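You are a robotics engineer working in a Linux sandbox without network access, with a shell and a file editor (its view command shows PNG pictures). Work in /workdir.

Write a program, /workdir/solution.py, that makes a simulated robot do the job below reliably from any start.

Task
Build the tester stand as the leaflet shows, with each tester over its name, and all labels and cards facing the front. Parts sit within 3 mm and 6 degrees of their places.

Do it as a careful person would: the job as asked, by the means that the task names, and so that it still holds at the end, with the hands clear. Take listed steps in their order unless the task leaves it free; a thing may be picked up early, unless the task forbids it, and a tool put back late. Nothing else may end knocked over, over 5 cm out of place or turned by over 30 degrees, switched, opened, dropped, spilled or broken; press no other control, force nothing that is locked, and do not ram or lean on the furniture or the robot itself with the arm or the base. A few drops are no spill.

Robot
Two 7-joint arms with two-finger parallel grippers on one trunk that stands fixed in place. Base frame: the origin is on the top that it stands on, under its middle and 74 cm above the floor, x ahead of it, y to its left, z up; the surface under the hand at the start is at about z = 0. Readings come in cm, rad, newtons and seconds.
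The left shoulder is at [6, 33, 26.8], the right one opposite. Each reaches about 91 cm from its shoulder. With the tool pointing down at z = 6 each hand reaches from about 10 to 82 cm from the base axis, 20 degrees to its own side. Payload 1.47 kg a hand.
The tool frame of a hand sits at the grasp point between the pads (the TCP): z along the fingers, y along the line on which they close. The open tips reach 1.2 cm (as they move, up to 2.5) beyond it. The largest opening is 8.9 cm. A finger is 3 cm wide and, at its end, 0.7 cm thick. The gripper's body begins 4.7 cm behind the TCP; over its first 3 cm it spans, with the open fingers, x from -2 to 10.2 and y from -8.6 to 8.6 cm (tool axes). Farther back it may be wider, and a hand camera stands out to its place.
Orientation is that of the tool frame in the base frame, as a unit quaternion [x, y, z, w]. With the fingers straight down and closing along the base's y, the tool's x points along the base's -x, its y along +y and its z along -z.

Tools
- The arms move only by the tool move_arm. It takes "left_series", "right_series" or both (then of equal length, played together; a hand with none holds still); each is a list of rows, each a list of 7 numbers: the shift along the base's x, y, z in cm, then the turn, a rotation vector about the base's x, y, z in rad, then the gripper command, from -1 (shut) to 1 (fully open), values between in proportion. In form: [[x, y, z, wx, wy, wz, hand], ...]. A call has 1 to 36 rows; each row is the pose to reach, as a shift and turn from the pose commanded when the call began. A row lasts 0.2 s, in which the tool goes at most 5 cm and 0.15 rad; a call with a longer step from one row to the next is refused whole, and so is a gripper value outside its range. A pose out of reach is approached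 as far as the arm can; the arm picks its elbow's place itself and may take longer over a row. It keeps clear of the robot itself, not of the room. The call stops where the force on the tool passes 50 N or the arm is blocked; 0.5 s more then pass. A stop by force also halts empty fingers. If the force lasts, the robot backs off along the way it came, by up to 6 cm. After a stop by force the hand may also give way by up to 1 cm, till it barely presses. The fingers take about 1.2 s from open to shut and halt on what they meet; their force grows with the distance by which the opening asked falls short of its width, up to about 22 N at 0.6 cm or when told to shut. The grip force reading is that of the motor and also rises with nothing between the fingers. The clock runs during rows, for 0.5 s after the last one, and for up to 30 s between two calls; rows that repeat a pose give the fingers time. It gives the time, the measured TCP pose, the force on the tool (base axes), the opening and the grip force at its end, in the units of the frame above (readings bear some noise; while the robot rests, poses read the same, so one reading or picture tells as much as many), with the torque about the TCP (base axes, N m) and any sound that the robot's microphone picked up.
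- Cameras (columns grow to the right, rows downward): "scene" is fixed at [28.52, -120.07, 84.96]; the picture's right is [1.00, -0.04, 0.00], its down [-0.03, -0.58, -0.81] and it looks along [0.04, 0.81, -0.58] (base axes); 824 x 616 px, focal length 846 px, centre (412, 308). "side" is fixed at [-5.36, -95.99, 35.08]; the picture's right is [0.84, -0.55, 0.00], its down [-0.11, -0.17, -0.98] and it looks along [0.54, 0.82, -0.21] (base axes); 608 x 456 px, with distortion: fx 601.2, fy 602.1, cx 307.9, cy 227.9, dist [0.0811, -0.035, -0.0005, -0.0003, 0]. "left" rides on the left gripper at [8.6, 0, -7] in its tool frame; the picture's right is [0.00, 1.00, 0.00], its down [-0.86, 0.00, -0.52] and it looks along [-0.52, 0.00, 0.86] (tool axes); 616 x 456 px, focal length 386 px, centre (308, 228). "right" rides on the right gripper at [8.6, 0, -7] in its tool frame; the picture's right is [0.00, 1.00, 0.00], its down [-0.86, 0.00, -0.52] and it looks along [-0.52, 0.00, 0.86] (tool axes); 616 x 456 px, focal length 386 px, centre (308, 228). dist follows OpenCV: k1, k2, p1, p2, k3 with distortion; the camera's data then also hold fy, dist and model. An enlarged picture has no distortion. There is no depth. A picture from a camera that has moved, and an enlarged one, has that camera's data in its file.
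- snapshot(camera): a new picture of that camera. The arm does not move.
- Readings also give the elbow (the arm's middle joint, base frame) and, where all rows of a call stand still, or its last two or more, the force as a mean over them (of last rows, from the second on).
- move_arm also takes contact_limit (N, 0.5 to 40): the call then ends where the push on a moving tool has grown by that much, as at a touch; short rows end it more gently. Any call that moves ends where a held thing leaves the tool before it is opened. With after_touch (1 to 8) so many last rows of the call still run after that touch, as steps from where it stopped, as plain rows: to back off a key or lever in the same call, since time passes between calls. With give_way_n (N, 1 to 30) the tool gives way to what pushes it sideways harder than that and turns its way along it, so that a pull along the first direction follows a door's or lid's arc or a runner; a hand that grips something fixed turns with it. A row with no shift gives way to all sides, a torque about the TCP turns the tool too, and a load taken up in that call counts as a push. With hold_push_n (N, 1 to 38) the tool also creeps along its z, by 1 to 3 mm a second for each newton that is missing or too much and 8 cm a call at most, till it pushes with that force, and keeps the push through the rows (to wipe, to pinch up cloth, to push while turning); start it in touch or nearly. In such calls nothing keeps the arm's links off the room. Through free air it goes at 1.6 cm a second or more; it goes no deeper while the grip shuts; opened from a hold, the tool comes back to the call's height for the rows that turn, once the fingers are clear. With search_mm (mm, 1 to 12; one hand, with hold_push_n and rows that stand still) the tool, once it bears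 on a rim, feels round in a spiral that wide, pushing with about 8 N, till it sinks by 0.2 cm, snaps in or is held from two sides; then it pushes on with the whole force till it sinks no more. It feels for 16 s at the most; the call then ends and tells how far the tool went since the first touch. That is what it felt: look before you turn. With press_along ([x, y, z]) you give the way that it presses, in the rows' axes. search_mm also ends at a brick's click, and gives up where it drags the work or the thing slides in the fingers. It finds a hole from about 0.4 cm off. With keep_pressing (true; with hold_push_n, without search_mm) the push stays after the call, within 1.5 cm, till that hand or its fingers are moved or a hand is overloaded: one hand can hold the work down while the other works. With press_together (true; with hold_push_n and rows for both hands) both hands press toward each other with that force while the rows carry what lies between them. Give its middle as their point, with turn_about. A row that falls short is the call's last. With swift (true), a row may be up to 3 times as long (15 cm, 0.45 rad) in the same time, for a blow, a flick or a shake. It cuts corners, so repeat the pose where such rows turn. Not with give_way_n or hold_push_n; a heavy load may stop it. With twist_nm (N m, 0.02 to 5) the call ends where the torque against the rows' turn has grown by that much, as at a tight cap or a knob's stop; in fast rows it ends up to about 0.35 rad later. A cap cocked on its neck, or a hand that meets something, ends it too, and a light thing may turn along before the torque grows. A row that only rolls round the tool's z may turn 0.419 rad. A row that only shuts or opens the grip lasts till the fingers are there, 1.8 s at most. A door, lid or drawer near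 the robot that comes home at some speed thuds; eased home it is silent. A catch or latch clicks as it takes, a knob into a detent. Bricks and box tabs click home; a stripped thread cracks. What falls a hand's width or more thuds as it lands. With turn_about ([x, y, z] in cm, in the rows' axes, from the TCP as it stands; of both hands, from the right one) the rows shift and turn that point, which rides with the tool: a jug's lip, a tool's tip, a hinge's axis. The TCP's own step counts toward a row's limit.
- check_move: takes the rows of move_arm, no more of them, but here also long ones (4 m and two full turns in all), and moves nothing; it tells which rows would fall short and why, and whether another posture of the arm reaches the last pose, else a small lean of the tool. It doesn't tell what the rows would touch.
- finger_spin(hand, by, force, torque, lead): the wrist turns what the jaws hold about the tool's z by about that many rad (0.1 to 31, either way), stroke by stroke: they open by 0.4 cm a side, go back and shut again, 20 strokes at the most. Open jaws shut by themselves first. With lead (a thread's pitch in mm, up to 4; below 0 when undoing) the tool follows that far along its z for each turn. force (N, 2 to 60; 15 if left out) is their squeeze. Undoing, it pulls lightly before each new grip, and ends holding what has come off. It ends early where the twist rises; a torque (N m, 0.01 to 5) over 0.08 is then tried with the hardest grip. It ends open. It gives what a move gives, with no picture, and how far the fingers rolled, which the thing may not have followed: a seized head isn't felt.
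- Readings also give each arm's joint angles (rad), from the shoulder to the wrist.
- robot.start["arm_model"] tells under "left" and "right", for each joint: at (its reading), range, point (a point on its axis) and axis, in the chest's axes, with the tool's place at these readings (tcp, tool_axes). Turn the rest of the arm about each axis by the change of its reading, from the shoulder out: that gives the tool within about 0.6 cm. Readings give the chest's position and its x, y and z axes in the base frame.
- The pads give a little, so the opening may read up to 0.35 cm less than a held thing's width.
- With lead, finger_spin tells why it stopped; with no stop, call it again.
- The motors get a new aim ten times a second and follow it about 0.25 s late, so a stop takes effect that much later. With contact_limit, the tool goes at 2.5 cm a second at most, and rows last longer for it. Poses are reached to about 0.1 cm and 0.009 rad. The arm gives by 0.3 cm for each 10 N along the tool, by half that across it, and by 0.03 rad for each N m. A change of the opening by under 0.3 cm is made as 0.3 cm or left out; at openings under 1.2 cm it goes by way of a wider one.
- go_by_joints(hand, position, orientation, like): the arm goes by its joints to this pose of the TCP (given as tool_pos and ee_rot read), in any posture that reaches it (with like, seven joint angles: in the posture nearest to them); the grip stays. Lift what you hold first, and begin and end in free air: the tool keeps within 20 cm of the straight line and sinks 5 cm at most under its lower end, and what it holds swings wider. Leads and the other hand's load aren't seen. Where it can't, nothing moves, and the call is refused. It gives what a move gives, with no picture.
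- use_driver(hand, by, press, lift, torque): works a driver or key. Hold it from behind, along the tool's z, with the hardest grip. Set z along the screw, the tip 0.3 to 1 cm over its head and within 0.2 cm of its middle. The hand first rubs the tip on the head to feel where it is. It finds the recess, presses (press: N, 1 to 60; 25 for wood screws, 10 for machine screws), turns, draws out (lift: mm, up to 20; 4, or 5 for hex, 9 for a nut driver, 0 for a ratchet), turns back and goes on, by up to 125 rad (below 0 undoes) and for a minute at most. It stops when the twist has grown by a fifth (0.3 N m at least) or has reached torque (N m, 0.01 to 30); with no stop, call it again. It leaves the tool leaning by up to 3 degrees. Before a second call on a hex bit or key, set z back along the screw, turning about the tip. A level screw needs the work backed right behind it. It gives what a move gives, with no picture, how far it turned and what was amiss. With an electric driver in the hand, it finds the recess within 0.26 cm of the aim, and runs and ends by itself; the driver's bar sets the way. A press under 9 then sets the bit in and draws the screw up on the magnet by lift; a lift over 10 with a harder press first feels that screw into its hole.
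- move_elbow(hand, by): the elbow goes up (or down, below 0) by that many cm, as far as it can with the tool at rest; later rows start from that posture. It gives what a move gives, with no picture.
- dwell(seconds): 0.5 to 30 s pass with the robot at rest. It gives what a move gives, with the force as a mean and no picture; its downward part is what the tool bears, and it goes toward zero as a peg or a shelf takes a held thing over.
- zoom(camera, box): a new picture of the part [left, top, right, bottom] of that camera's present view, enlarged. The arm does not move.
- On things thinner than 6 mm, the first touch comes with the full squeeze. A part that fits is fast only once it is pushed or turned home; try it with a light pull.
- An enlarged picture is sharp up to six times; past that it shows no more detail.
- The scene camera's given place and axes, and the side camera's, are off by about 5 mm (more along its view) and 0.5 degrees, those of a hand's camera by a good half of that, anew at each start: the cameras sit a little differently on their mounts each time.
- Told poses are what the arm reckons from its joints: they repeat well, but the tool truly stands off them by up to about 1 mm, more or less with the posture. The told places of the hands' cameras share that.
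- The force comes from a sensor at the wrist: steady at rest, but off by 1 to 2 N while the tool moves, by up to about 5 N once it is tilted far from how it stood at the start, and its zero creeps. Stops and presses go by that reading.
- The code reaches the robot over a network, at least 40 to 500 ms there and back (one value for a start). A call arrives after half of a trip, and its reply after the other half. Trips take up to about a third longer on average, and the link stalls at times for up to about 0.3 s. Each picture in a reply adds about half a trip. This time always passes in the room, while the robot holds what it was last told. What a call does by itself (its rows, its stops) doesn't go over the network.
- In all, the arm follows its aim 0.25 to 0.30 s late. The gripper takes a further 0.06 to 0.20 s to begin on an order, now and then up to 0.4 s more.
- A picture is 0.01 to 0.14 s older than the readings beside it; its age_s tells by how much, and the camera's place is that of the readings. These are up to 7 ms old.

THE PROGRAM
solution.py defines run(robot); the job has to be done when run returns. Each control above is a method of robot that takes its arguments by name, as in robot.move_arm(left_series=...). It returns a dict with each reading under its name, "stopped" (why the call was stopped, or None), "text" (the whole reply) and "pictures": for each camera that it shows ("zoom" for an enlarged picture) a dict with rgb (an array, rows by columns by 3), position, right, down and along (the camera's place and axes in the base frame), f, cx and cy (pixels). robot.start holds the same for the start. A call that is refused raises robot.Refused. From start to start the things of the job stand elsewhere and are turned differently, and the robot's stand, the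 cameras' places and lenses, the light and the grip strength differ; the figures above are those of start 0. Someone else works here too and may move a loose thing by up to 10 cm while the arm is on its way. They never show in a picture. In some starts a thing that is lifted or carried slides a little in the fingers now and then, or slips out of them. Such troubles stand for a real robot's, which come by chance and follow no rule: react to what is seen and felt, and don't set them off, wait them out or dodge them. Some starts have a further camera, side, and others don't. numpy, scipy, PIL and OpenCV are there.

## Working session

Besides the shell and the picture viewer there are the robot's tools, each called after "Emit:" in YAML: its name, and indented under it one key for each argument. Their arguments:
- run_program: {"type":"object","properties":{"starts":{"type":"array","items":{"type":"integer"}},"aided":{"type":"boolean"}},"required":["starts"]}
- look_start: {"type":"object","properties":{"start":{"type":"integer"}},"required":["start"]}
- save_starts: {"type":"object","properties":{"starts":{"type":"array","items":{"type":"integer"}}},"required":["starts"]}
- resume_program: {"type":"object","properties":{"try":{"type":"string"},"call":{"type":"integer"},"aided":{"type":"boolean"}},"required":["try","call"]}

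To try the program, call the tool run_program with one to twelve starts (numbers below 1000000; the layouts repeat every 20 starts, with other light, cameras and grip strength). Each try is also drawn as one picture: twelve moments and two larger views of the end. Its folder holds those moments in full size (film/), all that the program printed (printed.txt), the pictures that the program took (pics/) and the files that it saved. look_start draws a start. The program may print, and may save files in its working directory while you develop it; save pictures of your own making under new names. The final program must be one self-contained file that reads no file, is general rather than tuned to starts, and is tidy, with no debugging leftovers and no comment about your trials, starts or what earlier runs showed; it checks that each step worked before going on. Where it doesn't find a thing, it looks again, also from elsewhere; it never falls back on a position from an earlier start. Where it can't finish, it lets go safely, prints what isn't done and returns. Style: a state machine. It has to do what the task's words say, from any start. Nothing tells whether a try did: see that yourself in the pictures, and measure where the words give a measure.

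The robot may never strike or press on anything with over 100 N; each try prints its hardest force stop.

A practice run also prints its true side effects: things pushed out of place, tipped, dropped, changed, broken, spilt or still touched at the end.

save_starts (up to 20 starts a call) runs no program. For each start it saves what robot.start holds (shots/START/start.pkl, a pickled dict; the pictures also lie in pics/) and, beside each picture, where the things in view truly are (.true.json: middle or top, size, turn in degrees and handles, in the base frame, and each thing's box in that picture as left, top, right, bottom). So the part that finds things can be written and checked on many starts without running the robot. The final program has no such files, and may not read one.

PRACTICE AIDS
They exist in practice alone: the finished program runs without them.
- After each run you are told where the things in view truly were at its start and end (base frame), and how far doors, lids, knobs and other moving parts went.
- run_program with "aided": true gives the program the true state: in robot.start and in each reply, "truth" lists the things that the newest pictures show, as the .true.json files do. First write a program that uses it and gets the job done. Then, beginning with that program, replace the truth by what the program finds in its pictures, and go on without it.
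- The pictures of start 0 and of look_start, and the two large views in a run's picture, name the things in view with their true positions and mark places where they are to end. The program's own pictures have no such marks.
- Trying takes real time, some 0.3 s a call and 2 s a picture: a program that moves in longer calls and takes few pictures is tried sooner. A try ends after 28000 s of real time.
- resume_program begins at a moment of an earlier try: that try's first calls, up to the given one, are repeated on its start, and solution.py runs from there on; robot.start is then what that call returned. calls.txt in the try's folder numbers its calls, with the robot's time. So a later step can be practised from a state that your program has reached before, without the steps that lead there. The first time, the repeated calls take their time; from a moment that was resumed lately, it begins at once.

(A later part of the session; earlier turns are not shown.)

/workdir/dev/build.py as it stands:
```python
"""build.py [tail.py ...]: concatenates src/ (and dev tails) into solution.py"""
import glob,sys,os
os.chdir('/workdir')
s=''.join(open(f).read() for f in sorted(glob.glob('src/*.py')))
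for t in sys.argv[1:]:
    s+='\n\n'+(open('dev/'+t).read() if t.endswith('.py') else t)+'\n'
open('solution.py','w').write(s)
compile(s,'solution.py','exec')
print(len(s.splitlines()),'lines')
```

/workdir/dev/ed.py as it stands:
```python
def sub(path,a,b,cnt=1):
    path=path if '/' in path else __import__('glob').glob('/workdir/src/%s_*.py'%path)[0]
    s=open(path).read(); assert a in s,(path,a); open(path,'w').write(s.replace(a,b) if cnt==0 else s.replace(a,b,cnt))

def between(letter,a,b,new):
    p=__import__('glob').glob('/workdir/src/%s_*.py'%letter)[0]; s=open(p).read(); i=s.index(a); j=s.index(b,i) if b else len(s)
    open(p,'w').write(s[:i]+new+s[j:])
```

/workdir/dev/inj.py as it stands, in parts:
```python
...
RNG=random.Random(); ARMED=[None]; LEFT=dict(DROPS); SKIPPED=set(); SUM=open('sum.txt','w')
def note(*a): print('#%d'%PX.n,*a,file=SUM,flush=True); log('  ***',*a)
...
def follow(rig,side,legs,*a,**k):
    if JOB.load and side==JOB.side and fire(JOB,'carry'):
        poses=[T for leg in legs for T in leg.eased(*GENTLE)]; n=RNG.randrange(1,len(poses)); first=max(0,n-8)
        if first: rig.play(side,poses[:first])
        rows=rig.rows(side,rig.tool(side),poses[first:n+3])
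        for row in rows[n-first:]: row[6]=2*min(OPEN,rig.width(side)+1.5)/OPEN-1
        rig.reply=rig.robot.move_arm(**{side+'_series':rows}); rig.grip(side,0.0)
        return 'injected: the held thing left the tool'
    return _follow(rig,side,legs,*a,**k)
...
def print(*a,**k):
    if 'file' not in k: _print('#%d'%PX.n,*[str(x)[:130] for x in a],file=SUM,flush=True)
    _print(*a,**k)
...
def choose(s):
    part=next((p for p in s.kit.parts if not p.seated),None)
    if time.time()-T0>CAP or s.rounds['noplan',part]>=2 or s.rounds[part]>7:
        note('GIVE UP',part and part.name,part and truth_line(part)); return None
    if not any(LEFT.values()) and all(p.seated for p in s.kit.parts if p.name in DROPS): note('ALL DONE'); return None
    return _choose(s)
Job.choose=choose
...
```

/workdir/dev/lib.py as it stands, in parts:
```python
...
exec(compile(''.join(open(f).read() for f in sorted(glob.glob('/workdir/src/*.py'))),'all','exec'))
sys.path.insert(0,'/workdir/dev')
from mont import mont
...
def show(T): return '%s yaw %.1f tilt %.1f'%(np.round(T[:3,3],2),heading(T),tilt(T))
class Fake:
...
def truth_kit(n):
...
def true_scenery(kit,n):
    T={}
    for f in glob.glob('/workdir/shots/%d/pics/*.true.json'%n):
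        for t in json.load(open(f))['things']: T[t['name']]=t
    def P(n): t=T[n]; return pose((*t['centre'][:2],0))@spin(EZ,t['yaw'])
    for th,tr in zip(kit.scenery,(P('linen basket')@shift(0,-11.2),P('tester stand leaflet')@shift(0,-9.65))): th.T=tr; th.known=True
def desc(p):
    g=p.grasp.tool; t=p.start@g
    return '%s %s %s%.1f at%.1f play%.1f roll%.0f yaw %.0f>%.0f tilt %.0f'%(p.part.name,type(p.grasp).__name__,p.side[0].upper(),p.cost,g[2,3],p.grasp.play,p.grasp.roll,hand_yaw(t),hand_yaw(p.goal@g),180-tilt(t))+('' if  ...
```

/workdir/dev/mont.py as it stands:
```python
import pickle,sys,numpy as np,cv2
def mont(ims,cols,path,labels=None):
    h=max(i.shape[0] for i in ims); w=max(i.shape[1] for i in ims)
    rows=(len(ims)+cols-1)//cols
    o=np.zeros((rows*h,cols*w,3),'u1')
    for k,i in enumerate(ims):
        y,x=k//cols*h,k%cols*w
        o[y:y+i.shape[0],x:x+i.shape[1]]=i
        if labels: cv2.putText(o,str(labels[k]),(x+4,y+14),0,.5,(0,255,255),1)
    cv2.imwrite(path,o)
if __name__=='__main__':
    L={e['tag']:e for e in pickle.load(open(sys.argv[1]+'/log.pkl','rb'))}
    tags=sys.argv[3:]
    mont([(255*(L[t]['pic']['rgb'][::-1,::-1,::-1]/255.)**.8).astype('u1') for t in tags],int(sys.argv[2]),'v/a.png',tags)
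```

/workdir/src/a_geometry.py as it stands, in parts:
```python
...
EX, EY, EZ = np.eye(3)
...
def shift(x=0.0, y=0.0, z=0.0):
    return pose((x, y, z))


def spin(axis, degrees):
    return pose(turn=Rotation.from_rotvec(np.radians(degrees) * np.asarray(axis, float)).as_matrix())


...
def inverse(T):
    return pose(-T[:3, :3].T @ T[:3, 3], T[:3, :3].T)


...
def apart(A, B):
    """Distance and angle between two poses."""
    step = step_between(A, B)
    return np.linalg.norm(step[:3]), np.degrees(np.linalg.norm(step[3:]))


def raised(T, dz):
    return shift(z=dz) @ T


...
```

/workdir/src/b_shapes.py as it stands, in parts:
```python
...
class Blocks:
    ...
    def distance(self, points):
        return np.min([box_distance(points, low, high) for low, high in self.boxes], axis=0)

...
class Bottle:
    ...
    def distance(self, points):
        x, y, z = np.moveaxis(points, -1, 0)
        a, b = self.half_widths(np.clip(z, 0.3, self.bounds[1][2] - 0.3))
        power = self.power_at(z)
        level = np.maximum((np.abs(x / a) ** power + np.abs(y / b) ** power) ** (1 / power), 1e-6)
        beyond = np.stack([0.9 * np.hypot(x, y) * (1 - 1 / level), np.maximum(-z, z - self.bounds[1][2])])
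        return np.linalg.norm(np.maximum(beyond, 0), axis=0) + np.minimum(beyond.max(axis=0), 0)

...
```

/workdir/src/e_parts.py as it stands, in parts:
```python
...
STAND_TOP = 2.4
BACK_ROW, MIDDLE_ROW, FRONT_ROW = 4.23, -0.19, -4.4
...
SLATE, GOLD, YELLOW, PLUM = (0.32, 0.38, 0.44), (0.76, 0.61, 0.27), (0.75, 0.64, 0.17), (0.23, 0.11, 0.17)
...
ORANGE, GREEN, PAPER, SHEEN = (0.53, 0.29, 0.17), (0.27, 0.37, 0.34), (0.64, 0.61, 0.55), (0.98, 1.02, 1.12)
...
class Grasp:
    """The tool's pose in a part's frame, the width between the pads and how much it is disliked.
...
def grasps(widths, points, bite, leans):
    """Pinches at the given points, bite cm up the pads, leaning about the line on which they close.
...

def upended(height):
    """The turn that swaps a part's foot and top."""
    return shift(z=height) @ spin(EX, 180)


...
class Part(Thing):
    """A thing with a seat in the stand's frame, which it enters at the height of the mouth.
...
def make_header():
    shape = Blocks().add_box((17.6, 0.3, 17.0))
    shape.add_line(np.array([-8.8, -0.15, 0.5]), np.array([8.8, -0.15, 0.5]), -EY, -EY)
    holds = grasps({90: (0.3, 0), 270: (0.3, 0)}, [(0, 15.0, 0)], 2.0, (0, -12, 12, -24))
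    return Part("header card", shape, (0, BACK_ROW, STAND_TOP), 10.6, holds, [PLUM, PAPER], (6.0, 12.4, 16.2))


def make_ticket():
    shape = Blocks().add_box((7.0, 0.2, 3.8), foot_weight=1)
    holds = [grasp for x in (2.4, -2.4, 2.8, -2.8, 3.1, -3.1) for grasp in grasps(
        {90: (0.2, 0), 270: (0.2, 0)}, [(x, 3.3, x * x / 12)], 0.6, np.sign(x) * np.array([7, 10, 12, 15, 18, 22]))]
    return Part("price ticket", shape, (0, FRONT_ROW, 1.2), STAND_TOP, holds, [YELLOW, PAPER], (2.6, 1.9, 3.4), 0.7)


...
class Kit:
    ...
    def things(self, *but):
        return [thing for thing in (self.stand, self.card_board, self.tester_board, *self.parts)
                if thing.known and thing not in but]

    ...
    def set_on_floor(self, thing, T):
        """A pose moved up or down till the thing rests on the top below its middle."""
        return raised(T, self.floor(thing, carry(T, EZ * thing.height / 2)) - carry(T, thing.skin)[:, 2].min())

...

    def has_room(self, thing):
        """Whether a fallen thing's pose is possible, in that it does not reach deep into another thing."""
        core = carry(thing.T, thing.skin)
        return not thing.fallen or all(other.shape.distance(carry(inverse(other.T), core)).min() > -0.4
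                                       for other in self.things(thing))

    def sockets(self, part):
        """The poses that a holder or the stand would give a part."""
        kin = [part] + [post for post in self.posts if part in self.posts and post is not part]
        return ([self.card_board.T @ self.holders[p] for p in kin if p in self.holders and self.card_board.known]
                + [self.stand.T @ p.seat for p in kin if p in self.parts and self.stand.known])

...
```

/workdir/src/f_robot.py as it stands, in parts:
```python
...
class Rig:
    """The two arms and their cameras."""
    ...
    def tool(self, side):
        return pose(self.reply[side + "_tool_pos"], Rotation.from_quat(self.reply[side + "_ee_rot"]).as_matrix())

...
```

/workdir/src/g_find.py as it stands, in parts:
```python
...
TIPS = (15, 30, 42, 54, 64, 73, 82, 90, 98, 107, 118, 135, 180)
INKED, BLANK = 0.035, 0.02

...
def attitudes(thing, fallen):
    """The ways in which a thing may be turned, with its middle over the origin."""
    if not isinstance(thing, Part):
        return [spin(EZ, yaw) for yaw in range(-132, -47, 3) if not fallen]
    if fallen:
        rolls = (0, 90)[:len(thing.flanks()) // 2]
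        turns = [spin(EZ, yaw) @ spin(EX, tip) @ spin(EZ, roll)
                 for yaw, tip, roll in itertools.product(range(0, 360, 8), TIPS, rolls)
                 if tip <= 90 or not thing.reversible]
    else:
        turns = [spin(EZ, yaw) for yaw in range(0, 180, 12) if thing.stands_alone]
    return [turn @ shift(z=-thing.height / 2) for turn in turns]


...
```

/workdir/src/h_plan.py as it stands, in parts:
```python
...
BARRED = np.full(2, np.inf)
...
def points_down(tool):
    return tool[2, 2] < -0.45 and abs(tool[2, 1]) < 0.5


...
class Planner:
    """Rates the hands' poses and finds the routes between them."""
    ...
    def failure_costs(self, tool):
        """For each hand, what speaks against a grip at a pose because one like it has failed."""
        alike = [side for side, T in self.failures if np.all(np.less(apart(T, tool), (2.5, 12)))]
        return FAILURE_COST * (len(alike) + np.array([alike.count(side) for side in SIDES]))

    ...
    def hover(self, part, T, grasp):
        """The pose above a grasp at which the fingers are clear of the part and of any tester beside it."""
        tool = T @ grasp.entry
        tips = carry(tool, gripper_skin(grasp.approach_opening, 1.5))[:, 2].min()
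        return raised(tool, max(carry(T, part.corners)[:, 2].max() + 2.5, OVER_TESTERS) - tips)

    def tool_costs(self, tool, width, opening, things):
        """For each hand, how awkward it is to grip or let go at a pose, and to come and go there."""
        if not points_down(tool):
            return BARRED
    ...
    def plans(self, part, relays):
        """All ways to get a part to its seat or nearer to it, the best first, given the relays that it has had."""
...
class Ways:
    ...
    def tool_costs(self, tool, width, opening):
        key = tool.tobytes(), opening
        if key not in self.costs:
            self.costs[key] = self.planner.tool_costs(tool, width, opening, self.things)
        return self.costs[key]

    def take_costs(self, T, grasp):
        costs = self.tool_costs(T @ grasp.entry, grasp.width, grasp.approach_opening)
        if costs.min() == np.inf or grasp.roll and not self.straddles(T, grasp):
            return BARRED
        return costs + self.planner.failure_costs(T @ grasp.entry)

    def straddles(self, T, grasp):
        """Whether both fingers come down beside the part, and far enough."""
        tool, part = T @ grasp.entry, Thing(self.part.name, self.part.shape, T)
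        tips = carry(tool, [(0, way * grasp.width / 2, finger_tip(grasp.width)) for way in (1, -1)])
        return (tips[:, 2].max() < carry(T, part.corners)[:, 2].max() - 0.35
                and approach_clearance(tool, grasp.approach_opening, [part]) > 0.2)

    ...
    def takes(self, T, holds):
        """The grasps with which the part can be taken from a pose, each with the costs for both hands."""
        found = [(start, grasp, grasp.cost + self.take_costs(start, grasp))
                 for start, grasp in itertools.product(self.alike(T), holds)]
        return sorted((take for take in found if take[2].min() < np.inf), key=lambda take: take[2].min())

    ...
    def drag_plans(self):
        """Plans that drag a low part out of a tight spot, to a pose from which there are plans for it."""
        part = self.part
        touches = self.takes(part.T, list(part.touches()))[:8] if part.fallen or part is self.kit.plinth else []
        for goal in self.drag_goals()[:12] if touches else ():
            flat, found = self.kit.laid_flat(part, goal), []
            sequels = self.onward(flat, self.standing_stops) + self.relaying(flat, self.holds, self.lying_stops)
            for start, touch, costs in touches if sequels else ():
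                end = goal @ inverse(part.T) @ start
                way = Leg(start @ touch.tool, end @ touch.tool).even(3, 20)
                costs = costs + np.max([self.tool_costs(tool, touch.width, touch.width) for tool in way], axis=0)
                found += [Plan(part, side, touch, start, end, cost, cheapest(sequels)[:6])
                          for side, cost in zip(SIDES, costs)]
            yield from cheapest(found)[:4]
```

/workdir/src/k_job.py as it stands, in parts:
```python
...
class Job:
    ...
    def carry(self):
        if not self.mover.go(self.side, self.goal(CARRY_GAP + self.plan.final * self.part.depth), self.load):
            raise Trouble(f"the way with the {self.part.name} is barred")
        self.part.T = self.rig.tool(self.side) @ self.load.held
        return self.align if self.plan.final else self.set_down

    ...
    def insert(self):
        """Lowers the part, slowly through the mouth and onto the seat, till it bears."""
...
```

```bash
cd /workdir && cat > /tmp/e2.py <<'EOF'
import sys; sys.path.insert(0,'/workdir/dev')
from ed import *
sub('g','''    else:
        turns = [spin(EZ, yaw) for yaw in range(0, 180, 12) if thing.stands_alone]
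''','''    elif thing.is_card:
        turns = [spin(EZ, yaw) @ spin(EY, tip) for yaw, tip in itertools.product(range(0, 180, 6), CARD_TIPS)]
    else:
        turns = [spin(EZ, yaw) for yaw in range(0, 180, 12)]
''')
sub('g','''INKED, BLANK''','''CARD_TIPS = (0, -6, 6, -12, 12, -19, 19, -27, 27)
INKED, BLANK''')
between('e','''    def has_room(self, thing):''','''    def sockets(self, part):''','''    def has_room(self, thing):
        """Whether a pose is possible, in that a fallen thing or a loose card does not reach deep into another thing."""
        loose = thing.fallen or thing.is_card and all(apart(T, thing.T)[0] > 1.5 for T in self.sockets(thing))
        skin = carry(thing.T, thing.skin)
        return not loose or all(other.shape.distance(carry(inverse(other.T), skin)).min() > -0.4
                                for other in self.things(thing))

''')
sub('h','''abs(tool[2, 1]) < 0.5''','''abs(tool[2, 1]) < 0.72''')
sub('h','''        costs = self.tool_costs(T @ grasp.entry, grasp.width, grasp.approach_opening)
        if costs.min() == np.inf or grasp.roll and not self.straddles(T, grasp):
            return BARRED
        return costs + self.planner.failure_costs(T @ grasp.entry)
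''','''        tool = T @ grasp.entry
        costs = self.tool_costs(tool, grasp.width, grasp.approach_opening)
        askew = grasp.roll or abs(tool[2, 1]) > 0.1 and not isinstance(grasp, Touch)
        if costs.min() == np.inf or askew and not self.straddles(T, grasp):
            return BARRED
        return costs + self.planner.failure_costs(tool)
''')
sub('e','''def upended(height):''','''def with_wide_entries(holds):
    """Adds pinches with the fingers wide apart, which can come down on a card that leans."""
    return holds + [Grasp(grasp.tool, grasp.width, grasp.cost + play / 4, play) for grasp in holds for play in (3.0, 4.5)]


def upended(height):''')
sub('e','''    holds = grasps({90: (0.3, 0), 270: (0.3, 0)}, [(0, 15.0, 0)], 2.0, (0, -12, 12, -24))
    return Part("header card", shape, (0, BACK_ROW, STAND_TOP), 10.6, holds, [PLUM, PAPER], (6.0, 12.4, 16.2))
''','''    points = [(0, 15.0, 0), (0, 17.0, 1.5), (-4, 17.0, 2), (4, 17.0, 2)]
    holds = with_wide_entries(grasps({90: (0.3, 0), 270: (0.3, 0)}, points, 2.0, (0, -12, 12, -24)))
    return Part("header card", shape, (0, BACK_ROW, STAND_TOP), 10.6, holds, [PLUM, PAPER], (6.0, 12.4, 16.2))
''')
sub('e','''    return Part("price ticket", shape, (0, FRONT_ROW, 1.2), STAND_TOP, holds, [YELLOW, PAPER], (2.6, 1.9, 3.4), 0.7)
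''','''    return Part("price ticket", shape, (0, FRONT_ROW, 1.2), STAND_TOP, with_wide_entries(holds), [YELLOW, PAPER],
                (2.6, 1.9, 3.4), 0.7)
''')
EOF
python3 /tmp/e2.py && cat > dev/t12.py <<'EOF'
exec(open('/workdir/dev/lib.py').read())
def trial(n,part_i,T,label):
    rig=Rig(Fake(n)); kit=truth_kit(n); pl=Planner(rig,kit); part=kit.parts[part_i]
    for p in kit.parts[:part_i]: p.T=kit.stand.T@p.seat; p.known=True; p.on_stand=p.seat
    true_scenery(kit,n); part.T=T(kit,part); t0=time.time()
    p=next(iter(pl.plans(part,0)),None); print(n,label,show(part.T),'->',p and desc(p),'%.1fs'%(time.time()-t0))
for n in (0,6,11):
    trial(n,2,lambda k,p:k.card_board.T@k.holders[p],'holder')
    trial(n,7,lambda k,p:k.card_board.T@k.holders[p],'holder')
    for x,y in ((14,14),(16,22),(14,2),(18,28),(13,-5)):
        trial(n,7,lambda k,p:k.set_on_floor(p,shift(x,y)@spin(EZ,-88)),'standing')
    for a in (-45,-30,-15,15,30,45):
        trial(n,7,lambda k,p:k.set_on_floor(p,k.card_board.T@shift(0,-1)@spin(EX,a)),'lean%d'%a)
        trial(n,2,lambda k,p:k.set_on_floor(p,k.card_board.T@shift(0,3)@spin(EX,a)),'lean%d'%a)
    for a in (-27,17):
        trial(n,7,lambda k,p:raised(k.set_on_floor(p,k.card_board.T@shift(5,-6)@spin(EY,a)),0),'roll%d'%a)
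EOF
python3 dev/t12.py
```

```text
0 holder [37.41 28.57  0.8 ] yaw -93.0 tilt 0.0 -> header card Grasp L0.2 at15.5 play1.8 roll0 yaw -93>-88 tilt 0 0.4s
0 holder [25.41 29.2   0.8 ] yaw -93.0 tilt 0.0 -> price ticket Grasp R2.6 at5.1 play1.8 roll0 yaw -93>-88 tilt 15 1.6s
0 standing [14. 14.  0.] yaw -88.0 tilt 0.0 -> price ticket Grasp L2.3 at5.1 play1.8 roll0 yaw 92>92 tilt 12 1.8s
0 standing [16. 22.  0.] yaw -88.0 tilt 0.0 -> price ticket Grasp R2.6 at5.1 play1.8 roll0 yaw -88>-88 tilt 15 1.5s
0 standing [14.  2.  0.] yaw -88.0 tilt 0.0 -> price ticket Grasp R2.2 at5.1 play1.8 roll0 yaw -88>-88 tilt 7 2.1s
0 standing [18. 28.  0.] yaw -88.0 tilt 0.0 -> price ticket Grasp R2.6 at5.1 play1.8 roll0 yaw -88>-88 tilt 15 1.5s
0 standing [13. -5.  0.] yaw -88.0 tilt 0.0 -> price ticket Grasp L2.2 at5.1 play1.8 roll0 yaw 92>92 tilt 7 1.8s
0 lean-45 [30.2  28.95  0.87] yaw -93.0 tilt 45.0 -> None 3.1s
0 lean-45 [34.2  28.74  0.11] yaw -93.0 tilt 45.0 -> None 3.6s
0 lean-30 [30.2  28.95  0.85] yaw -93.0 tilt 30.0 -> price ticket Grasp L4.5 at5.1 play3.0 roll0 yaw 87>92 tilt 32 2.2s
0 lean-30 [34.2  28.74  0.88] yaw -93.0 tilt 30.0 -> header card Grasp L2.9 at15.5 play4.5 roll0 yaw -93>-88 tilt 30 1.1s
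0 lean-15 [30.2  28.95  0.83] yaw -93.0 tilt 15.0 -> price ticket Grasp L3.0 at5.1 play1.8 roll0 yaw 87>92 tilt 19 2.1s
0 lean-15 [34.2  28.74  0.84] yaw -93.0 tilt 15.0 -> header card Grasp L1.8 at15.5 play3.0 roll0 yaw -93>-88 tilt 15 0.6s
0 lean15 [30.2  28.95  0.83] yaw -93.0 tilt 15.0 -> price ticket Grasp R3.4 at5.1 play1.8 roll0 yaw -93>-88 tilt 21 1.9s
0 lean15 [34.2  28.74  0.84] yaw -93.0 tilt 15.0 -> header card Grasp R2.1 at15.4 play3.0 roll0 yaw -93>-88 tilt 19 0.6s
0 lean30 [30.2  28.95  0.85] yaw -93.0 tilt 30.0 -> price ticket Touch L1.4 at6.7 play0.0 roll0 yaw 177>-171 tilt 10 @[33.58 31.27  0.85] yaw -81.0 tilt 30.0 | price ticket Grasp L2.2 at5.1 play1.8 roll0 yaw 99>92 tilt 7 44.3s
0 lean30 [34.2  28.74  0.88] yaw -93.0 tilt 30.0 -> header card Grasp R5.2 at17.4 play3.0 roll0 yaw -93>-88 tilt 32 0.3s
0 lean45 [30.2  28.95  0.87] yaw -93.0 tilt 45.0 -> None 1.9s
0 lean45 [34.2  28.74  0.91] yaw -93.0 tilt 45.0 -> None 0.6s
0 roll-27 [24.95 24.22  2.39] yaw -93.0 tilt 27.0 -> price ticket Grasp R3.0 at5.1 play1.8 roll0 yaw -93>-88 tilt 9 1.3s
0 roll17 [24.95 24.22  1.82] yaw -93.0 tilt 17.0 -> price ticket Grasp R2.2 at5.1 play1.8 roll0 yaw -93>-88 tilt 10 1.7s
6 holder [27.72 26.5   0.8 ] yaw -90.0 tilt 0.0 -> header card Grasp L0.4 at15.5 play1.8 roll0 yaw 90>83 tilt 0 0.3s
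6 holder [15.7 26.5  0.8] yaw -90.0 tilt 0.0 -> price ticket Grasp R3.1 at5.1 play1.8 roll0 yaw 90>83 tilt 12 1.5s
6 standing [14. 14.  0.] yaw -88.0 tilt 0.0 -> price ticket Grasp R3.8 at5.1 play1.8 roll0 yaw -88>-97 tilt 7 1.6s
6 standing [16.  22.   0.8] yaw -88.0 tilt 0.0 -> price ticket Grasp R2.8 at5.1 play1.8 roll0 yaw 92>83 tilt 7 1.7s
6 standing [14.   2.   2.4] yaw -88.0 tilt 0.0 -> price ticket Grasp R4.0 at5.1 play1.8 roll0 yaw -88>-97 tilt 7 1.7s
6 standing [18.  28.   0.8] yaw -88.0 tilt 0.0 -> price ticket Grasp R3.1 at5.1 play1.8 roll0 yaw -88>-97 tilt 15 1.4s
6 standing [13.  -5.   2.4] yaw -88.0 tilt 0.0 -> price ticket Grasp L3.7 at5.1 play1.8 roll0 yaw 92>83 tilt 10 1.7s
6 lean-45 [20.5  26.5   0.87] yaw -90.0 tilt 45.0 -> None 2.7s
6 lean-45 [24.5  26.5   0.11] yaw -90.0 tilt 45.0 -> None 2.8s
6 lean-30 [20.5  26.5   0.85] yaw -90.0 tilt 30.0 -> price ticket Grasp L4.4 at5.1 play3.0 roll0 yaw 90>83 tilt 32 2.0s
6 lean-30 [24.5  26.5   0.88] yaw -90.0 tilt 30.0 -> header card Grasp L2.8 at15.5 play4.5 roll0 yaw 90>83 tilt 30 0.8s
6 lean-15 [20.5  26.5   0.83] yaw -90.0 tilt 15.0 -> price ticket Grasp L3.3 at5.1 play1.8 roll0 yaw 90>83 tilt 19 2.0s
6 lean-15 [24.5  26.5   0.84] yaw -90.0 tilt 15.0 -> header card Grasp L1.7 at15.5 play3.0 roll0 yaw 90>83 tilt 15 0.5s
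6 lean15 [20.5  26.5   0.83] yaw -90.0 tilt 15.0 -> price ticket Grasp R4.1 at5.1 play1.8 roll0 yaw -90>-97 tilt 23 1.6s
6 lean15 [24.5  26.5   0.84] yaw -90.0 tilt 15.0 -> header card Grasp R2.3 at15.4 play3.0 roll0 yaw -90>-97 tilt 19 0.3s
6 lean30 [20.5  26.5   0.85] yaw -90.0 tilt 30.0 -> price ticket Touch R1.7 at6.7 play0.0 roll0 yaw -180>168 tilt 10 @[24.16 27.87  0.85] yaw -102.0 tilt 30.0 | price ticket Grasp R2.6 at5.1 play1.8 roll0 yaw 78>83 tilt 7 25.7s
6 lean30 [24.5  26.5   0.88] yaw -90.0 tilt 30.0 -> header card Grasp R5.4 at17.4 play3.0 roll0 yaw 90>83 tilt 32 0.1s
6 lean45 [20.5  26.5   0.87] yaw -90.0 tilt 45.0 -> None 2.0s
6 lean45 [24.5  26.5   0.91] yaw -90.0 tilt 45.0 -> None 0.4s
6 roll-27 [15.5  21.5   2.39] yaw -90.0 tilt 27.0 -> price ticket Grasp R5.1 at5.1 play1.8 roll0 yaw -90>-97 tilt 9 1.3s
6 roll17 [15.5  21.5   1.82] yaw -90.0 tilt 17.0 -> price ticket Grasp L2.2 at5.1 play1.8 roll0 yaw 90>83 tilt 24 2.0s
11 holder [32.72 21.5   0.8 ] yaw -90.0 tilt 0.0 -> header card Grasp R0.2 at15.5 play1.8 roll0 yaw -90>-76 tilt 0 0.3s
11 holder [20.7 21.5  0.8] yaw -90.0 tilt 0.0 -> price ticket Grasp R2.9 at5.1 play1.8 roll0 yaw 90>104 tilt 7 1.5s
11 standing [14. 14.  0.] yaw -88.0 tilt 0.0 -> price ticket Grasp L2.4 at5.1 play1.8 roll0 yaw 92>104 tilt 12 1.6s
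11 standing [16. 22.  0.] yaw -88.0 tilt 0.0 -> price ticket Grasp R2.9 at5.1 play1.8 roll0 yaw 92>104 tilt 7 1.3s
11 standing [14.  2.  0.] yaw -88.0 tilt 0.0 -> price ticket Grasp L2.7 at5.1 play1.8 roll0 yaw 92>104 tilt 7 1.8s
11 standing [18.  28.   0.8] yaw -88.0 tilt 0.0 -> price ticket Grasp R3.2 at5.1 play1.8 roll0 yaw -88>-76 tilt 15 1.1s
11 standing [13. -5.  0.] yaw -88.0 tilt 0.0 -> price ticket Grasp L2.3 at5.1 play1.8 roll0 yaw 92>104 tilt 7 1.6s
11 lean-45 [25.5  21.5   0.87] yaw -90.0 tilt 45.0 -> None 2.6s
11 lean-45 [29.5  21.5   0.11] yaw -90.0 tilt 45.0 -> None 2.4s
11 lean-30 [25.5  21.5   0.85] yaw -90.0 tilt 30.0 -> price ticket Grasp L4.6 at5.1 play3.0 roll0 yaw 90>104 tilt 32 1.9s
11 lean-30 [29.5  21.5   0.88] yaw -90.0 tilt 30.0 -> header card Grasp L3.0 at15.5 play4.5 roll0 yaw 90>104 tilt 30 0.7s
11 lean-15 [25.5  21.5   0.83] yaw -90.0 tilt 15.0 -> price ticket Grasp L3.1 at5.1 play1.8 roll0 yaw 90>104 tilt 19 1.8s
11 lean-15 [29.5  21.5   0.84] yaw -90.0 tilt 15.0 -> header card Grasp L1.9 at15.5 play3.0 roll0 yaw 90>104 tilt 15 0.5s
11 lean15 [25.5  21.5   0.83] yaw -90.0 tilt 15.0 -> price ticket Grasp R3.9 at5.1 play1.8 roll0 yaw -90>-76 tilt 21 1.7s
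11 lean15 [29.5  21.5   0.84] yaw -90.0 tilt 15.0 -> header card Grasp R1.7 at15.5 play3.0 roll0 yaw -90>-76 tilt 15 0.5s
11 lean30 [25.5  21.5   0.85] yaw -90.0 tilt 30.0 -> price ticket Touch R1.0 at6.7 play0.0 roll0 yaw -180>168 tilt 10 @[28.36 24.08  0.85] yaw -102.0 tilt 30.0 | price ticket Grasp L2.8 at5.1 play1.8 roll0 yaw 78>104 tilt 12 36.9s
11 lean30 [29.5  21.5   0.88] yaw -90.0 tilt 30.0 -> header card Grasp R3.1 at15.4 play4.5 roll0 yaw -90>-76 tilt 32 0.5s
11 lean45 [25.5  21.5   0.87] yaw -90.0 tilt 45.0 -> None 3.7s
11 lean45 [29.5  21.5   0.91] yaw -90.0 tilt 45.0 -> header card Grasp R6.1 at17.5 play4.5 roll0 yaw 90>104 tilt 45 0.6s
11 roll-27 [20.5  16.5   2.39] yaw -90.0 tilt 27.0 -> price ticket Grasp R3.1 at5.1 play1.8 roll0 yaw -90>-76 tilt 12 1.7s
11 roll17 [20.5  16.5   1.82] yaw -90.0 tilt 17.0 -> price ticket Grasp R2.1 at5.1 play1.8 roll0 yaw -90>-76 tilt 10 1.6s
```

```bash
cd /workdir && cat > /tmp/e3.py <<'EOF'
import sys; sys.path.insert(0,'/workdir/dev')
from ed import *
sub('h','''        touches = self.takes(part.T, list(part.touches()))[:8] if part.fallen or part is self.kit.plinth else []
''','''        low = part.fallen and not part.is_card or part is self.kit.plinth
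        touches = self.takes(part.T, list(part.touches()))[:8] if low else []
''')
sub('/workdir/dev/inj.py',"n=RNG.randrange(1,len(poses))","n=RNG.randrange(1,min(len(poses),RNG.choice((18,18,99))))")
sub('/workdir/dev/inj.py',"    if not any(LEFT.values()) and all(p.seated for p in s.kit.parts if p.name in DROPS): note('ALL DONE'); return None\n","")
EOF
python3 /tmp/e3.py && python3 dev/build.py dbg.py "DROPS={'price ticket':2}; PHASES=(.1,.85,.05); CAP=1200" inj.py
```

```text
2717 lines
```

Emit:
run_program:
  starts: [13,7,11,2]
  aided: true

```text
start 13: the program ran to its end; ended at 1379 s after 946 calls; force stops 0; side effects: none; picture: runs/038_start13/film.png
truly, at the start (base frame, cm): tester stand middle [26.5, 2.4, 1.2], turned -92.0 degrees; plinth middle [17.4, -15.1, 2.1], turned 154.0 degrees; night lotion tester middle [30.2, -28.2, 5.9], turned -96.0 degrees; hand lotion tester middle [23.6, -29.0, 5.4], turned -101.0 degrees; foot talc tester middle [32.1, -20.1, 4.8], turned -142.0 degrees; grooved post middle [26.1, 33.3, 5.8], turned -91.0 degrees; grooved post middle [25.8, 20.3, 5.8], turned -91.0 degrees; header card middle [32.6, 26.7, 9.3], turned -91.0 degrees; price ticket middle [20.6, 27.0, 2.7], turned -91.0 degrees; baby t-shirt middle [49.1, 2.9, 3.8], its own corners (two of the hem, then the upper outer ends) [[44.3, -0.6, 0.6], [47.6, 0.8, 0.6], [57.3, -2.1, 1.1], [45.5, 12.2, 0.5]], the middle of its top edge [57.2, 7.4, 1.1], 24% lying open; linen basket middle [48.5, 4.0, 3.5], turned -90.0 degrees; tester stand leaflet middle [49.7, -39.9, 13.3], turned -91.0 degrees; tester board middle [25.9, -22.9, 0.3], turned -96.0 degrees; card board middle [26.4, 26.8, 1.9], turned -91.0 degrees
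truly, at the end (base frame, cm): tester stand middle [26.5, 2.4, 1.2], turned -92.0 degrees; plinth middle [26.2, 2.5, 3.2], turned -92.0 degrees; night lotion tester middle [26.3, 2.5, 8.6], turned -93.0 degrees; hand lotion tester middle [26.5, 9.6, 5.7], turned -91.0 degrees; foot talc tester middle [26.0, -4.8, 5.1], turned -92.0 degrees; grooved post middle [31.0, 11.4, 5.4], turned 88.0 degrees; grooved post middle [30.4, -6.9, 5.4], turned -92.0 degrees; header card middle [30.7, 2.2, 10.9], turned -92.0 degrees; price ticket middle [18.2, 26.2, 1.1], turned -91.0 degrees; pump head middle [26.0, -72.0, 18.9], turned -90.0 degrees; screw collar middle [26.0, -70.0, 13.5], turned -90.0 degrees; lotion pump middle [26.0, -70.0, 12.0], turned -90.0 degrees; tester stand leaflet middle [49.7, -39.9, 13.3], turned -91.0 degrees; bulk lotion bottle middle [26.0, -70.0, 6.9], turned -90.0 degrees; card board middle [26.4, 26.8, 1.9], turned -91.0 degrees
Trouble: the right hand was stopped on its way: injected: the held thing left the tool.
Trouble: the price ticket is not seen from its face.
Trouble: the grip on the price ticket missed.
Trouble: the price ticket is not seen from its face.
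Trouble: the grip on the price ticket missed.
The price ticket is not where it was.
Trouble: no hand can take the price ticket.
Trouble: no hand can take the price ticket.

start 7: the program ran to its end; ended at 1661 s after 951 calls; force stops 0; side effects: none; picture: runs/038_start7/film.png
truly, at the start (base frame, cm): tester stand middle [26.1, 2.7, 1.2], turned -79.0 degrees; plinth middle [17.6, -17.7, 2.2], turned -178.0 degrees; night lotion tester middle [27.8, -29.3, 5.9], turned -2.0 degrees; hand lotion tester middle [19.4, -26.6, 5.4], turned -98.0 degrees; foot talc tester middle [30.3, -18.7, 4.8], turned -98.0 degrees; grooved post middle [26.0, 33.0, 5.8], turned -90.0 degrees; grooved post middle [26.0, 20.0, 5.8], turned -90.0 degrees; header card middle [32.7, 26.5, 9.3], turned -90.0 degrees; price ticket middle [20.7, 26.5, 2.7], turned -90.0 degrees; baby t-shirt middle [49.1, 3.0, 3.8], its own corners (two of the hem, then the upper outer ends) [[44.3, -0.6, 0.6], [47.6, 0.8, 0.6], [57.3, -2.1, 1.1], [45.5, 12.2, 0.5]], the middle of its top edge [57.2, 7.5, 1.1], 24% lying open; card board middle [26.5, 26.5, 1.9], turned -90.0 degrees; linen basket middle [48.5, 4.0, 3.5], turned -90.0 degrees; tester board middle [24.9, -22.5, 0.3], turned -98.0 degrees; tester stand leaflet middle [54.2, -37.7, 13.3], turned -79.0 degrees
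truly, at the end (base frame, cm): tester stand middle [26.1, 2.7, 1.2], turned -79.0 degrees; plinth middle [25.9, 2.7, 3.2], turned -79.0 degrees; night lotion tester middle [26.0, 2.6, 8.6], turned -80.0 degrees; hand lotion tester middle [24.6, 9.7, 5.7], turned -78.0 degrees; foot talc tester middle [27.2, -4.4, 5.1], turned -80.0 degrees; grooved post middle [28.6, 12.4, 5.4], turned -79.0 degrees; grooved post middle [31.9, -5.6, 5.4], turned -80.0 degrees; header card middle [30.3, 3.4, 10.9], turned -80.0 degrees; price ticket middle [16.0, 21.0, 1.9], turned -87.0 degrees; pump head middle [26.0, -72.0, 18.9], turned -90.0 degrees; screw collar middle [26.0, -70.0, 13.5], turned -90.0 degrees; lotion pump middle [26.0, -70.0, 12.0], turned -90.0 degrees; tester stand leaflet middle [54.2, -37.7, 13.3], turned -79.0 degrees; bulk lotion bottle middle [26.0, -70.0, 6.9], turned -90.0 degrees; card board middle [26.5, 26.5, 1.9], turned -90.0 degrees
Trouble: the right hand was stopped on its way: injected: the held thing left the tool.
Trouble: the price ticket is not seen from its face.
The price ticket is not where it was.
Trouble: the price ticket is not seen from its face.
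The price ticket is not where it was.
Trouble: the price ticket is not seen from its face.
The price ticket is not where it was.
Trouble: the price ticket is not seen from its face.
Trouble: no hand can take the price ticket.

start 11: the program ran to its end; ended at 1466 s after 957 calls; force stops 0; side effects: none; picture: runs/038_start11/film.png
truly, at the start (base frame, cm): tester stand middle [23.4, -3.6, 1.2], turned -76.0 degrees; plinth middle [23.8, -23.0, 2.2], turned -56.0 degrees; night lotion tester middle [31.0, -31.6, 5.9], turned 45.0 degrees; hand lotion tester middle [23.1, -35.2, 5.4], turned -75.0 degrees; foot talc tester middle [30.0, -23.7, 4.8], turned -75.0 degrees; grooved post middle [26.0, 28.0, 5.8], turned -90.0 degrees; grooved post middle [26.0, 15.0, 5.8], turned -90.0 degrees; header card middle [32.7, 21.5, 9.3], turned -90.0 degrees; price ticket middle [20.7, 21.5, 2.7], turned -90.0 degrees; baby t-shirt middle [49.1, -2.0, 3.8], its own corners (two of the hem, then the upper outer ends) [[44.3, -5.6, 0.6], [47.6, -4.2, 0.6], [57.3, -7.1, 1.1], [45.5, 7.2, 0.5]], the middle of its top edge [57.2, 2.5, 1.1], 24% lying open; linen basket middle [48.5, -1.0, 3.5], turned -90.0 degrees; tester stand leaflet middle [52.5, -40.5, 13.3], turned -86.0 degrees; card board middle [26.5, 21.5, 1.9], turned -90.0 degrees; tester board middle [26.5, -29.3, 0.3], turned -75.0 degrees
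truly, at the end (base frame, cm): tester stand middle [23.4, -3.6, 1.2], turned -76.0 degrees; plinth middle [23.2, -3.6, 3.2], turned -77.0 degrees; night lotion tester middle [23.3, -3.7, 8.6], turned -76.0 degrees; hand lotion tester middle [21.5, 3.4, 5.7], turned -76.0 degrees; foot talc tester middle [24.9, -10.7, 5.1], turned -77.0 degrees; grooved post middle [25.3, 6.2, 5.4], turned -77.0 degrees; grooved post middle [29.6, -11.6, 5.4], turned -78.0 degrees; header card middle [27.5, -2.7, 10.9], turned -76.0 degrees; price ticket middle [17.2, 20.5, 0.5], turned -90.0 degrees; pump head middle [26.0, -77.0, 18.9], turned -90.0 degrees; tester stand leaflet middle [52.5, -40.5, 13.3], turned -86.0 degrees; screw collar middle [26.0, -75.0, 13.5], turned -90.0 degrees; lotion pump middle [26.0, -75.0, 12.0], turned -90.0 degrees; bulk lotion bottle middle [26.0, -75.0, 6.9], turned -90.0 degrees; tester board middle [26.5, -29.3, 0.3], turned -75.0 degrees
Trouble: the right hand was stopped on its way: injected: the held thing left the tool.
Trouble: the price ticket is not seen from its face.
The price ticket is not where it was.
Trouble: the price ticket is not seen from its face.
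Trouble: no hand can take the price ticket.
Trouble: the price ticket is not seen from its face.
Trouble: no hand can take the price ticket.

start 2: the program ran to its end; ended at 1589 s after 970 calls; force stops 0; side effects: none; picture: runs/038_start2/film.png
truly, at the start (base frame, cm): tester stand middle [33.0, 6.6, 1.2], turned -95.0 degrees; plinth middle [23.9, -11.8, 2.2], turned -4.0 degrees; night lotion tester middle [34.5, -22.8, 5.9], turned -79.0 degrees; hand lotion tester middle [25.1, -24.5, 5.4], turned -79.0 degrees; foot talc tester middle [32.8, -13.6, 4.8], turned -79.0 degrees; grooved post middle [29.9, 39.1, 5.8], turned -87.0 degrees; grooved post middle [30.6, 26.2, 5.8], turned -87.0 degrees; header card middle [37.0, 33.0, 9.3], turned -87.0 degrees; price ticket middle [25.0, 32.4, 2.7], turned -87.0 degrees; tester board middle [28.9, -18.9, 0.3], turned -79.0 degrees; tester stand leaflet middle [51.6, -33.2, 13.3], turned -92.0 degrees; card board middle [30.8, 32.7, 1.9], turned -87.0 degrees; baby t-shirt middle [54.1, 7.9, 3.8], its own corners (two of the hem, then the upper outer ends) [[49.3, 4.4, 0.6], [52.6, 5.8, 0.6], [62.3, 2.9, 1.1], [50.5, 17.2, 0.5]], the middle of its top edge [62.2, 12.4, 1.1], 24% lying open; linen basket middle [53.5, 9.0, 3.5], turned -90.0 degrees
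truly, at the end (base frame, cm): tester stand middle [33.0, 6.6, 1.2], turned -95.0 degrees; plinth middle [32.8, 6.7, 3.2], turned 85.0 degrees; night lotion tester middle [32.8, 6.7, 8.6], turned -97.0 degrees; hand lotion tester middle [33.5, 13.8, 5.7], turned -94.0 degrees; foot talc tester middle [32.1, -0.5, 5.1], turned -96.0 degrees; grooved post middle [38.1, 15.4, 5.4], turned -95.0 degrees; grooved post middle [36.4, -2.9, 5.4], turned -95.0 degrees; header card middle [37.2, 6.3, 10.9], turned -95.0 degrees; price ticket middle [26.1, 18.4, 1.9], turned 93.0 degrees; pump head middle [31.0, -67.0, 18.9], turned -90.0 degrees; card board middle [30.8, 32.7, 1.9], turned -87.0 degrees; baby t-shirt middle [54.1, 7.9, 3.8], its own corners (two of the hem, then the upper outer ends) [[49.3, 4.4, 0.6], [52.6, 5.8, 0.6], [62.3, 2.9, 1.1], [50.5, 17.2, 0.5]], the middle of its top edge [62.2, 12.4, 1.1], 24% lying open; screw collar middle [31.0, -65.0, 13.5], turned -90.0 degrees; lotion pump middle [31.0, -65.0, 12.0], turned -90.0 degrees; linen basket middle [53.5, 9.0, 3.5], turned -90.0 degrees; tester board middle [28.9, -18.9, 0.3], turned -79.0 degrees
Trouble: lifting the header card ended early: stopped in row 11 (left hand): the held thing left the tool; the commanded pose is now the measured one.
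Trouble: the right hand was stopped on its way: injected: the held thing left the tool.
Trouble: the price ticket is not seen from its face.
The price ticket is not where it was.
Trouble: the price ticket is not seen from its face.
The price ticket is not where it was.
Trouble: the price ticket is not seen from its face.
The price ticket is not where it was.
Trouble: the price ticket is not seen from its face.
Trouble: the grip on the price ticket missed.
```

```bash
cd /workdir && for r in 13 7 11 2; do echo == $r; awk '/DROP price/{f=1} f' runs/038_start$r/log.txt | grep -v "move_arm\|short\|CHOOSE\|RECOVER" | cut -c1-175 | head -16; done
```

```text
== 13
  *** DROP price ticket carry
  TROUBLE the right hand was stopped on its way: injected: the held thing left the tool
#681 t=969 rt=604 ASSESS price ticket
    #694 search basket -> True [37.13  3.83  0.04] y-89.2 t0.8  sup 0.95 cpu 2
    #708 search leaflet -> True [ 40.   -40.39  -0.01] y-91.1 t0.4  sup 0.94 cpu 2
    #719 STRAYED foot talc err [0.11 0.05 0.02] dyaw 1.2 [0.2, 0.0, 0.38]
    #720 search foot talc -> True [26.12 -4.73  0.89] y-90.8 t0.3 err [0.11 0.05 0.02] dyaw 1.2 sup 0.12 cpu 1
    #724 search price ticket -> True [21.56  2.69  1.19] y-90.8 t0.4 err [  3.35 -23.51   1.99] dyaw 0.2 ttilt 123 sup 0.50 cpu 0
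    #744 measure_seated right post  -> True [30.46 -6.76  0.36] y-91.9 t0.1 err [ 0.07  0.13 -0.04] dyaw 0.1 sup 0.88
    #744 measure_seated left post  -> True [30.91 11.58  0.42] y88.9 t0.2 err [-0.08  0.16  0.02] dyaw 0.9 sup 0.86
    #744 measure_seated header card  -> True [30.67  2.36  2.36] y-91.6 t0.3 err [ 0.01  0.14 -0.04] dyaw 0.4 sup 0.84
    #744 measure_seated plinth  -> True [26.24  2.56  1.61] y-91.6 t0.2 err [0.04 0.06 0.01] dyaw 0.4 sup 0.93
    #744 measure_seated night lotion  -> True [26.32  2.59  3.36] y-90.7 t0.4 err [-0.    0.07  0.06] dyaw 2.3 sup 0.93
    #744 measure_seated foot talc  -> True [26.07 -4.7   0.92] y-91.2 t0.4 err [0.07 0.07 0.06] dyaw 0.8 sup 0.9
    #744 measure_seated hand lotion  -> True [26.45  9.75  1.  ] y-91.3 t0.2 err [-0.05  0.13  0.16] dyaw -0.3 sup 0.94
    #744 measure_seated stand  -> False [26.46  2.52 -0.01] y-91.4 t0.3 err [-0.04  0.12 -0.01] dyaw 0.6 sup 0.91
== 7
  *** DROP price ticket carry
  TROUBLE the right hand was stopped on its way: injected: the held thing left the tool
#644 t=1105 rt=617 ASSESS price ticket
    #657 search basket -> True [37.04  4.15 -0.02] y-90.1 t0.9  sup 0.90 cpu 2
    #671 search leaflet -> True [ 44.79 -40.3   -0.11] y-78.6 t0.8  sup 0.97 cpu 2
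    #680 search price ticket -> True [20.91  1.67  1.02] y-79.9 t1.8 err [  4.85 -19.31   1.02] dyaw 7.1 sup 0.59 cpu 1
    #701 measure_seated right post  -> True [31.83 -5.64  0.43] y-79.9 t0.1 err [-0.08 -0.04  0.03] dyaw 0.1 sup 0.86
    #701 measure_seated left post  -> True [28.47 12.34  0.43] y-79.0 t0.1 err [-0.13 -0.06  0.03] dyaw -0.0 sup 0.82
    #701 measure_seated header card  -> True [30.15  3.25  2.46] y-79.4 t0.3 err [-0.13 -0.18  0.06] dyaw 0.6 sup 0.88
    #701 measure_seated plinth  -> True [25.86  2.59  1.64] y100.6 t0.2 err [-0.03 -0.1   0.04] dyaw 179.6 sup 0.92
    #701 measure_seated night lotion  -> True [25.99  2.51  3.36] y-79.2 t0.3 err [-0.03 -0.1   0.06] dyaw 0.8 sup 0.92
    #701 measure_seated foot talc  -> True [27.19 -4.53  0.98] y-79.7 t0.1 err [-0.01 -0.13  0.11] dyaw 0.3 sup 0.91
    #701 measure_seated hand lotion  -> True [24.46  9.64  1.01] y-78.6 t0.3 err [-0.12 -0.07  0.17] dyaw -0.6 sup 0.96
    #701 measure_seated stand  -> False [26.02  2.56  0.03] y-79.3 t0.1 err [-0.08 -0.14  0.03] dyaw -0.3 sup 0.9
#701 t=1196 rt=679 LOCATE price ticket
    #704 track price ticket left -> True [21.16  1.7   0.46] y-79.6 t0.6 err [  5.16 -19.28   0.46] dyaw 7.4 sup [0.94]
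== 11
  *** DROP price ticket carry
  TROUBLE the right hand was stopped on its way: injected: the held thing left the tool
#695 t=1020 rt=631 ASSESS price ticket
    #707 search basket -> True [37.19 -0.9   0.03] y-90.0 t1.3  sup 0.95 cpu 2
    #720 search leaflet -> True [ 42.78 -41.27   0.15] y-86.2 t0.7  sup 1.00 cpu 2
    #729 STRAYED stand err [-0.03  0.23  0.03] dyaw -0.4 [0.29, 0.55, 0.35]
    #736 search stand -> True [22.97 -3.76  0.04] y-76.6 t0.4 err [-0.43 -0.15  0.04] dyaw -0.6 sup 0.75 cpu 9
    #737 search price ticket -> True [17.88 -4.5   1.23] y-77.5 t1.9 err [  0.66 -24.94   2.63] dyaw 12.5 ttilt 103 sup 0.28 cpu 1
    #759 measure_seated right post  -> True [ 29.23 -11.7    0.48] y-77.4 t0.5 err [-0.38 -0.05  0.08] dyaw 0.6 sup 0.88
    #759 measure_seated left post  -> True [24.95  6.12  0.38] y-76.7 t0.3 err [-0.35 -0.05 -0.02] dyaw 0.3 sup 0.79
    #759 measure_seated header card  -> True [27.11 -2.75  2.36] y-76.1 t0.5 err [-0.31 -0.04 -0.04] dyaw -0.1 sup 0.86
    #759 measure_seated plinth  -> True [22.85 -3.73  1.63] y103.8 t0.4 err [-0.36 -0.12  0.03] dyaw -179.2 sup 0.89
    #759 measure_seated night lotion  -> True [22.91 -3.66  3.31] y-76.6 t0.7 err [-0.33  0.03  0.01] dyaw -0.6 sup 0.84
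    #759 measure_seated foot talc  -> True [ 24.54 -10.8    1.  ] y-77.3 t0.2 err [-0.36 -0.08  0.14] dyaw -0.3 sup 0.94
    #759 measure_seated hand lotion  -> True [21.14  3.28  0.91] y-76.0 t0.7 err [-0.32 -0.07  0.07] dyaw -0.0 sup 0.91
    #759 measure_seated stand  -> False [22.97 -3.76  0.04] y-76.6 t0.4 err [-0.43 -0.15  0.04] dyaw -0.6 sup 0.9
== 2
  *** DROP price ticket carry
  TROUBLE the right hand was stopped on its way: injected: the held thing left the tool
#704 t=1132 rt=626 ASSESS price ticket
    #724 search price ticket -> True [28.43  7.01  1.1 ] y-95.6 t5.9 err [  2.14 -11.34   1.09] dyaw 171.4 ttilt 180 sup 0.78 cpu 1
    #744 measure_seated right post  -> True [36.34 -3.02  0.44] y-95.1 t0.3 err [-0.04 -0.12  0.04] dyaw -0.1 sup 0.91
    #744 measure_seated left post  -> True [37.96 15.27  0.46] y-95.2 t0.1 err [-0.14 -0.13  0.06] dyaw -0.2 sup 0.9
    #744 measure_seated header card  -> True [37.17  6.16  2.43] y-95.1 t0.2 err [-0.   -0.13  0.03] dyaw -0.1 sup 0.93
    #744 measure_seated plinth  -> True [32.76  6.53  1.68] y85.2 t0.3 err [-0.05 -0.17  0.08] dyaw 0.2 sup 0.96
    #744 measure_seated night lotion  -> True [32.83  6.56  3.4 ] y-94.6 t0.1 err [ 0.03 -0.14  0.1 ] dyaw 2.4 sup 0.97
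    #744 measure_seated foot talc  -> True [32.11 -0.66  0.99] y-95.1 t0.2 err [ 0.02 -0.15  0.12] dyaw 0.9 sup 0.91
    #744 measure_seated hand lotion  -> True [33.4  13.68  1.02] y-94.7 t0.5 err [-0.06 -0.12  0.18] dyaw -0.7 sup 0.99
    #744 measure_seated stand  -> False [32.92  6.49  0.07] y-95.0 t0.1 err [-0.08 -0.11  0.07] dyaw -0.0 sup 0.93
#744 t=1184 rt=667 LOCATE price ticket
    #747 track price ticket left -> True [28.82  6.64  0.85] y-96.5 t12.5 err [  2.36 -11.55   0.8 ] dyaw 170.5 ttilt 180 sup [0.97]
    #752 track price ticket left -> False [28.82  6.64  0.85] y-96.5 t12.5 err [  2.36 -11.55   0.8 ] dyaw 170.5 ttilt 180 sup [0.38]
    #759 track price ticket right -> False [28.82  6.64  0.85] y-96.5 t12.5 err [  2.36 -11.55   0.8 ] dyaw 170.5 ttilt 180 sup [0.31]
```

```bash
cd /workdir && cat dev/r1.py dev/pv.py; python3 dev/r1.py runs/038_start13 3 724
```

```text
from lib import *
run=sys.argv[1]; R=pickle.load(open(run+'/rec.pkl','rb'))
ims=[];lab=[]
for n in map(int,sys.argv[3:]):
  for r in R:
    if r['n']==n:
        kit=rec_kit(r); th=[t for t in kit.things() if t.name in r['things']] or kit.things()
        for v in r['views']:
            w=load_view(run,v); ims.append(draw(w,th,kit.things())); lab.append(v['id'])
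        break
mont(ims,int(sys.argv[2]),'v/a.png',lab)
"""pv.py run cols call...: the pictures taken at or just before these calls"""
from lib import *
run='/workdir/runs/'+sys.argv[1]; M=pic_map(run); ims=[]; lab=[]
for n in map(int,sys.argv[3:]):
    k=max(c for c in M if c<=n); im=cv2.imread(f'{run}/pics/{M[k]}.png'); ims.append((255*(im[::-1,::-1]/255.)**.8).astype('u1')); lab.append(str(k))
mont(ims,int(sys.argv[2]),'v/a.png',lab)
```

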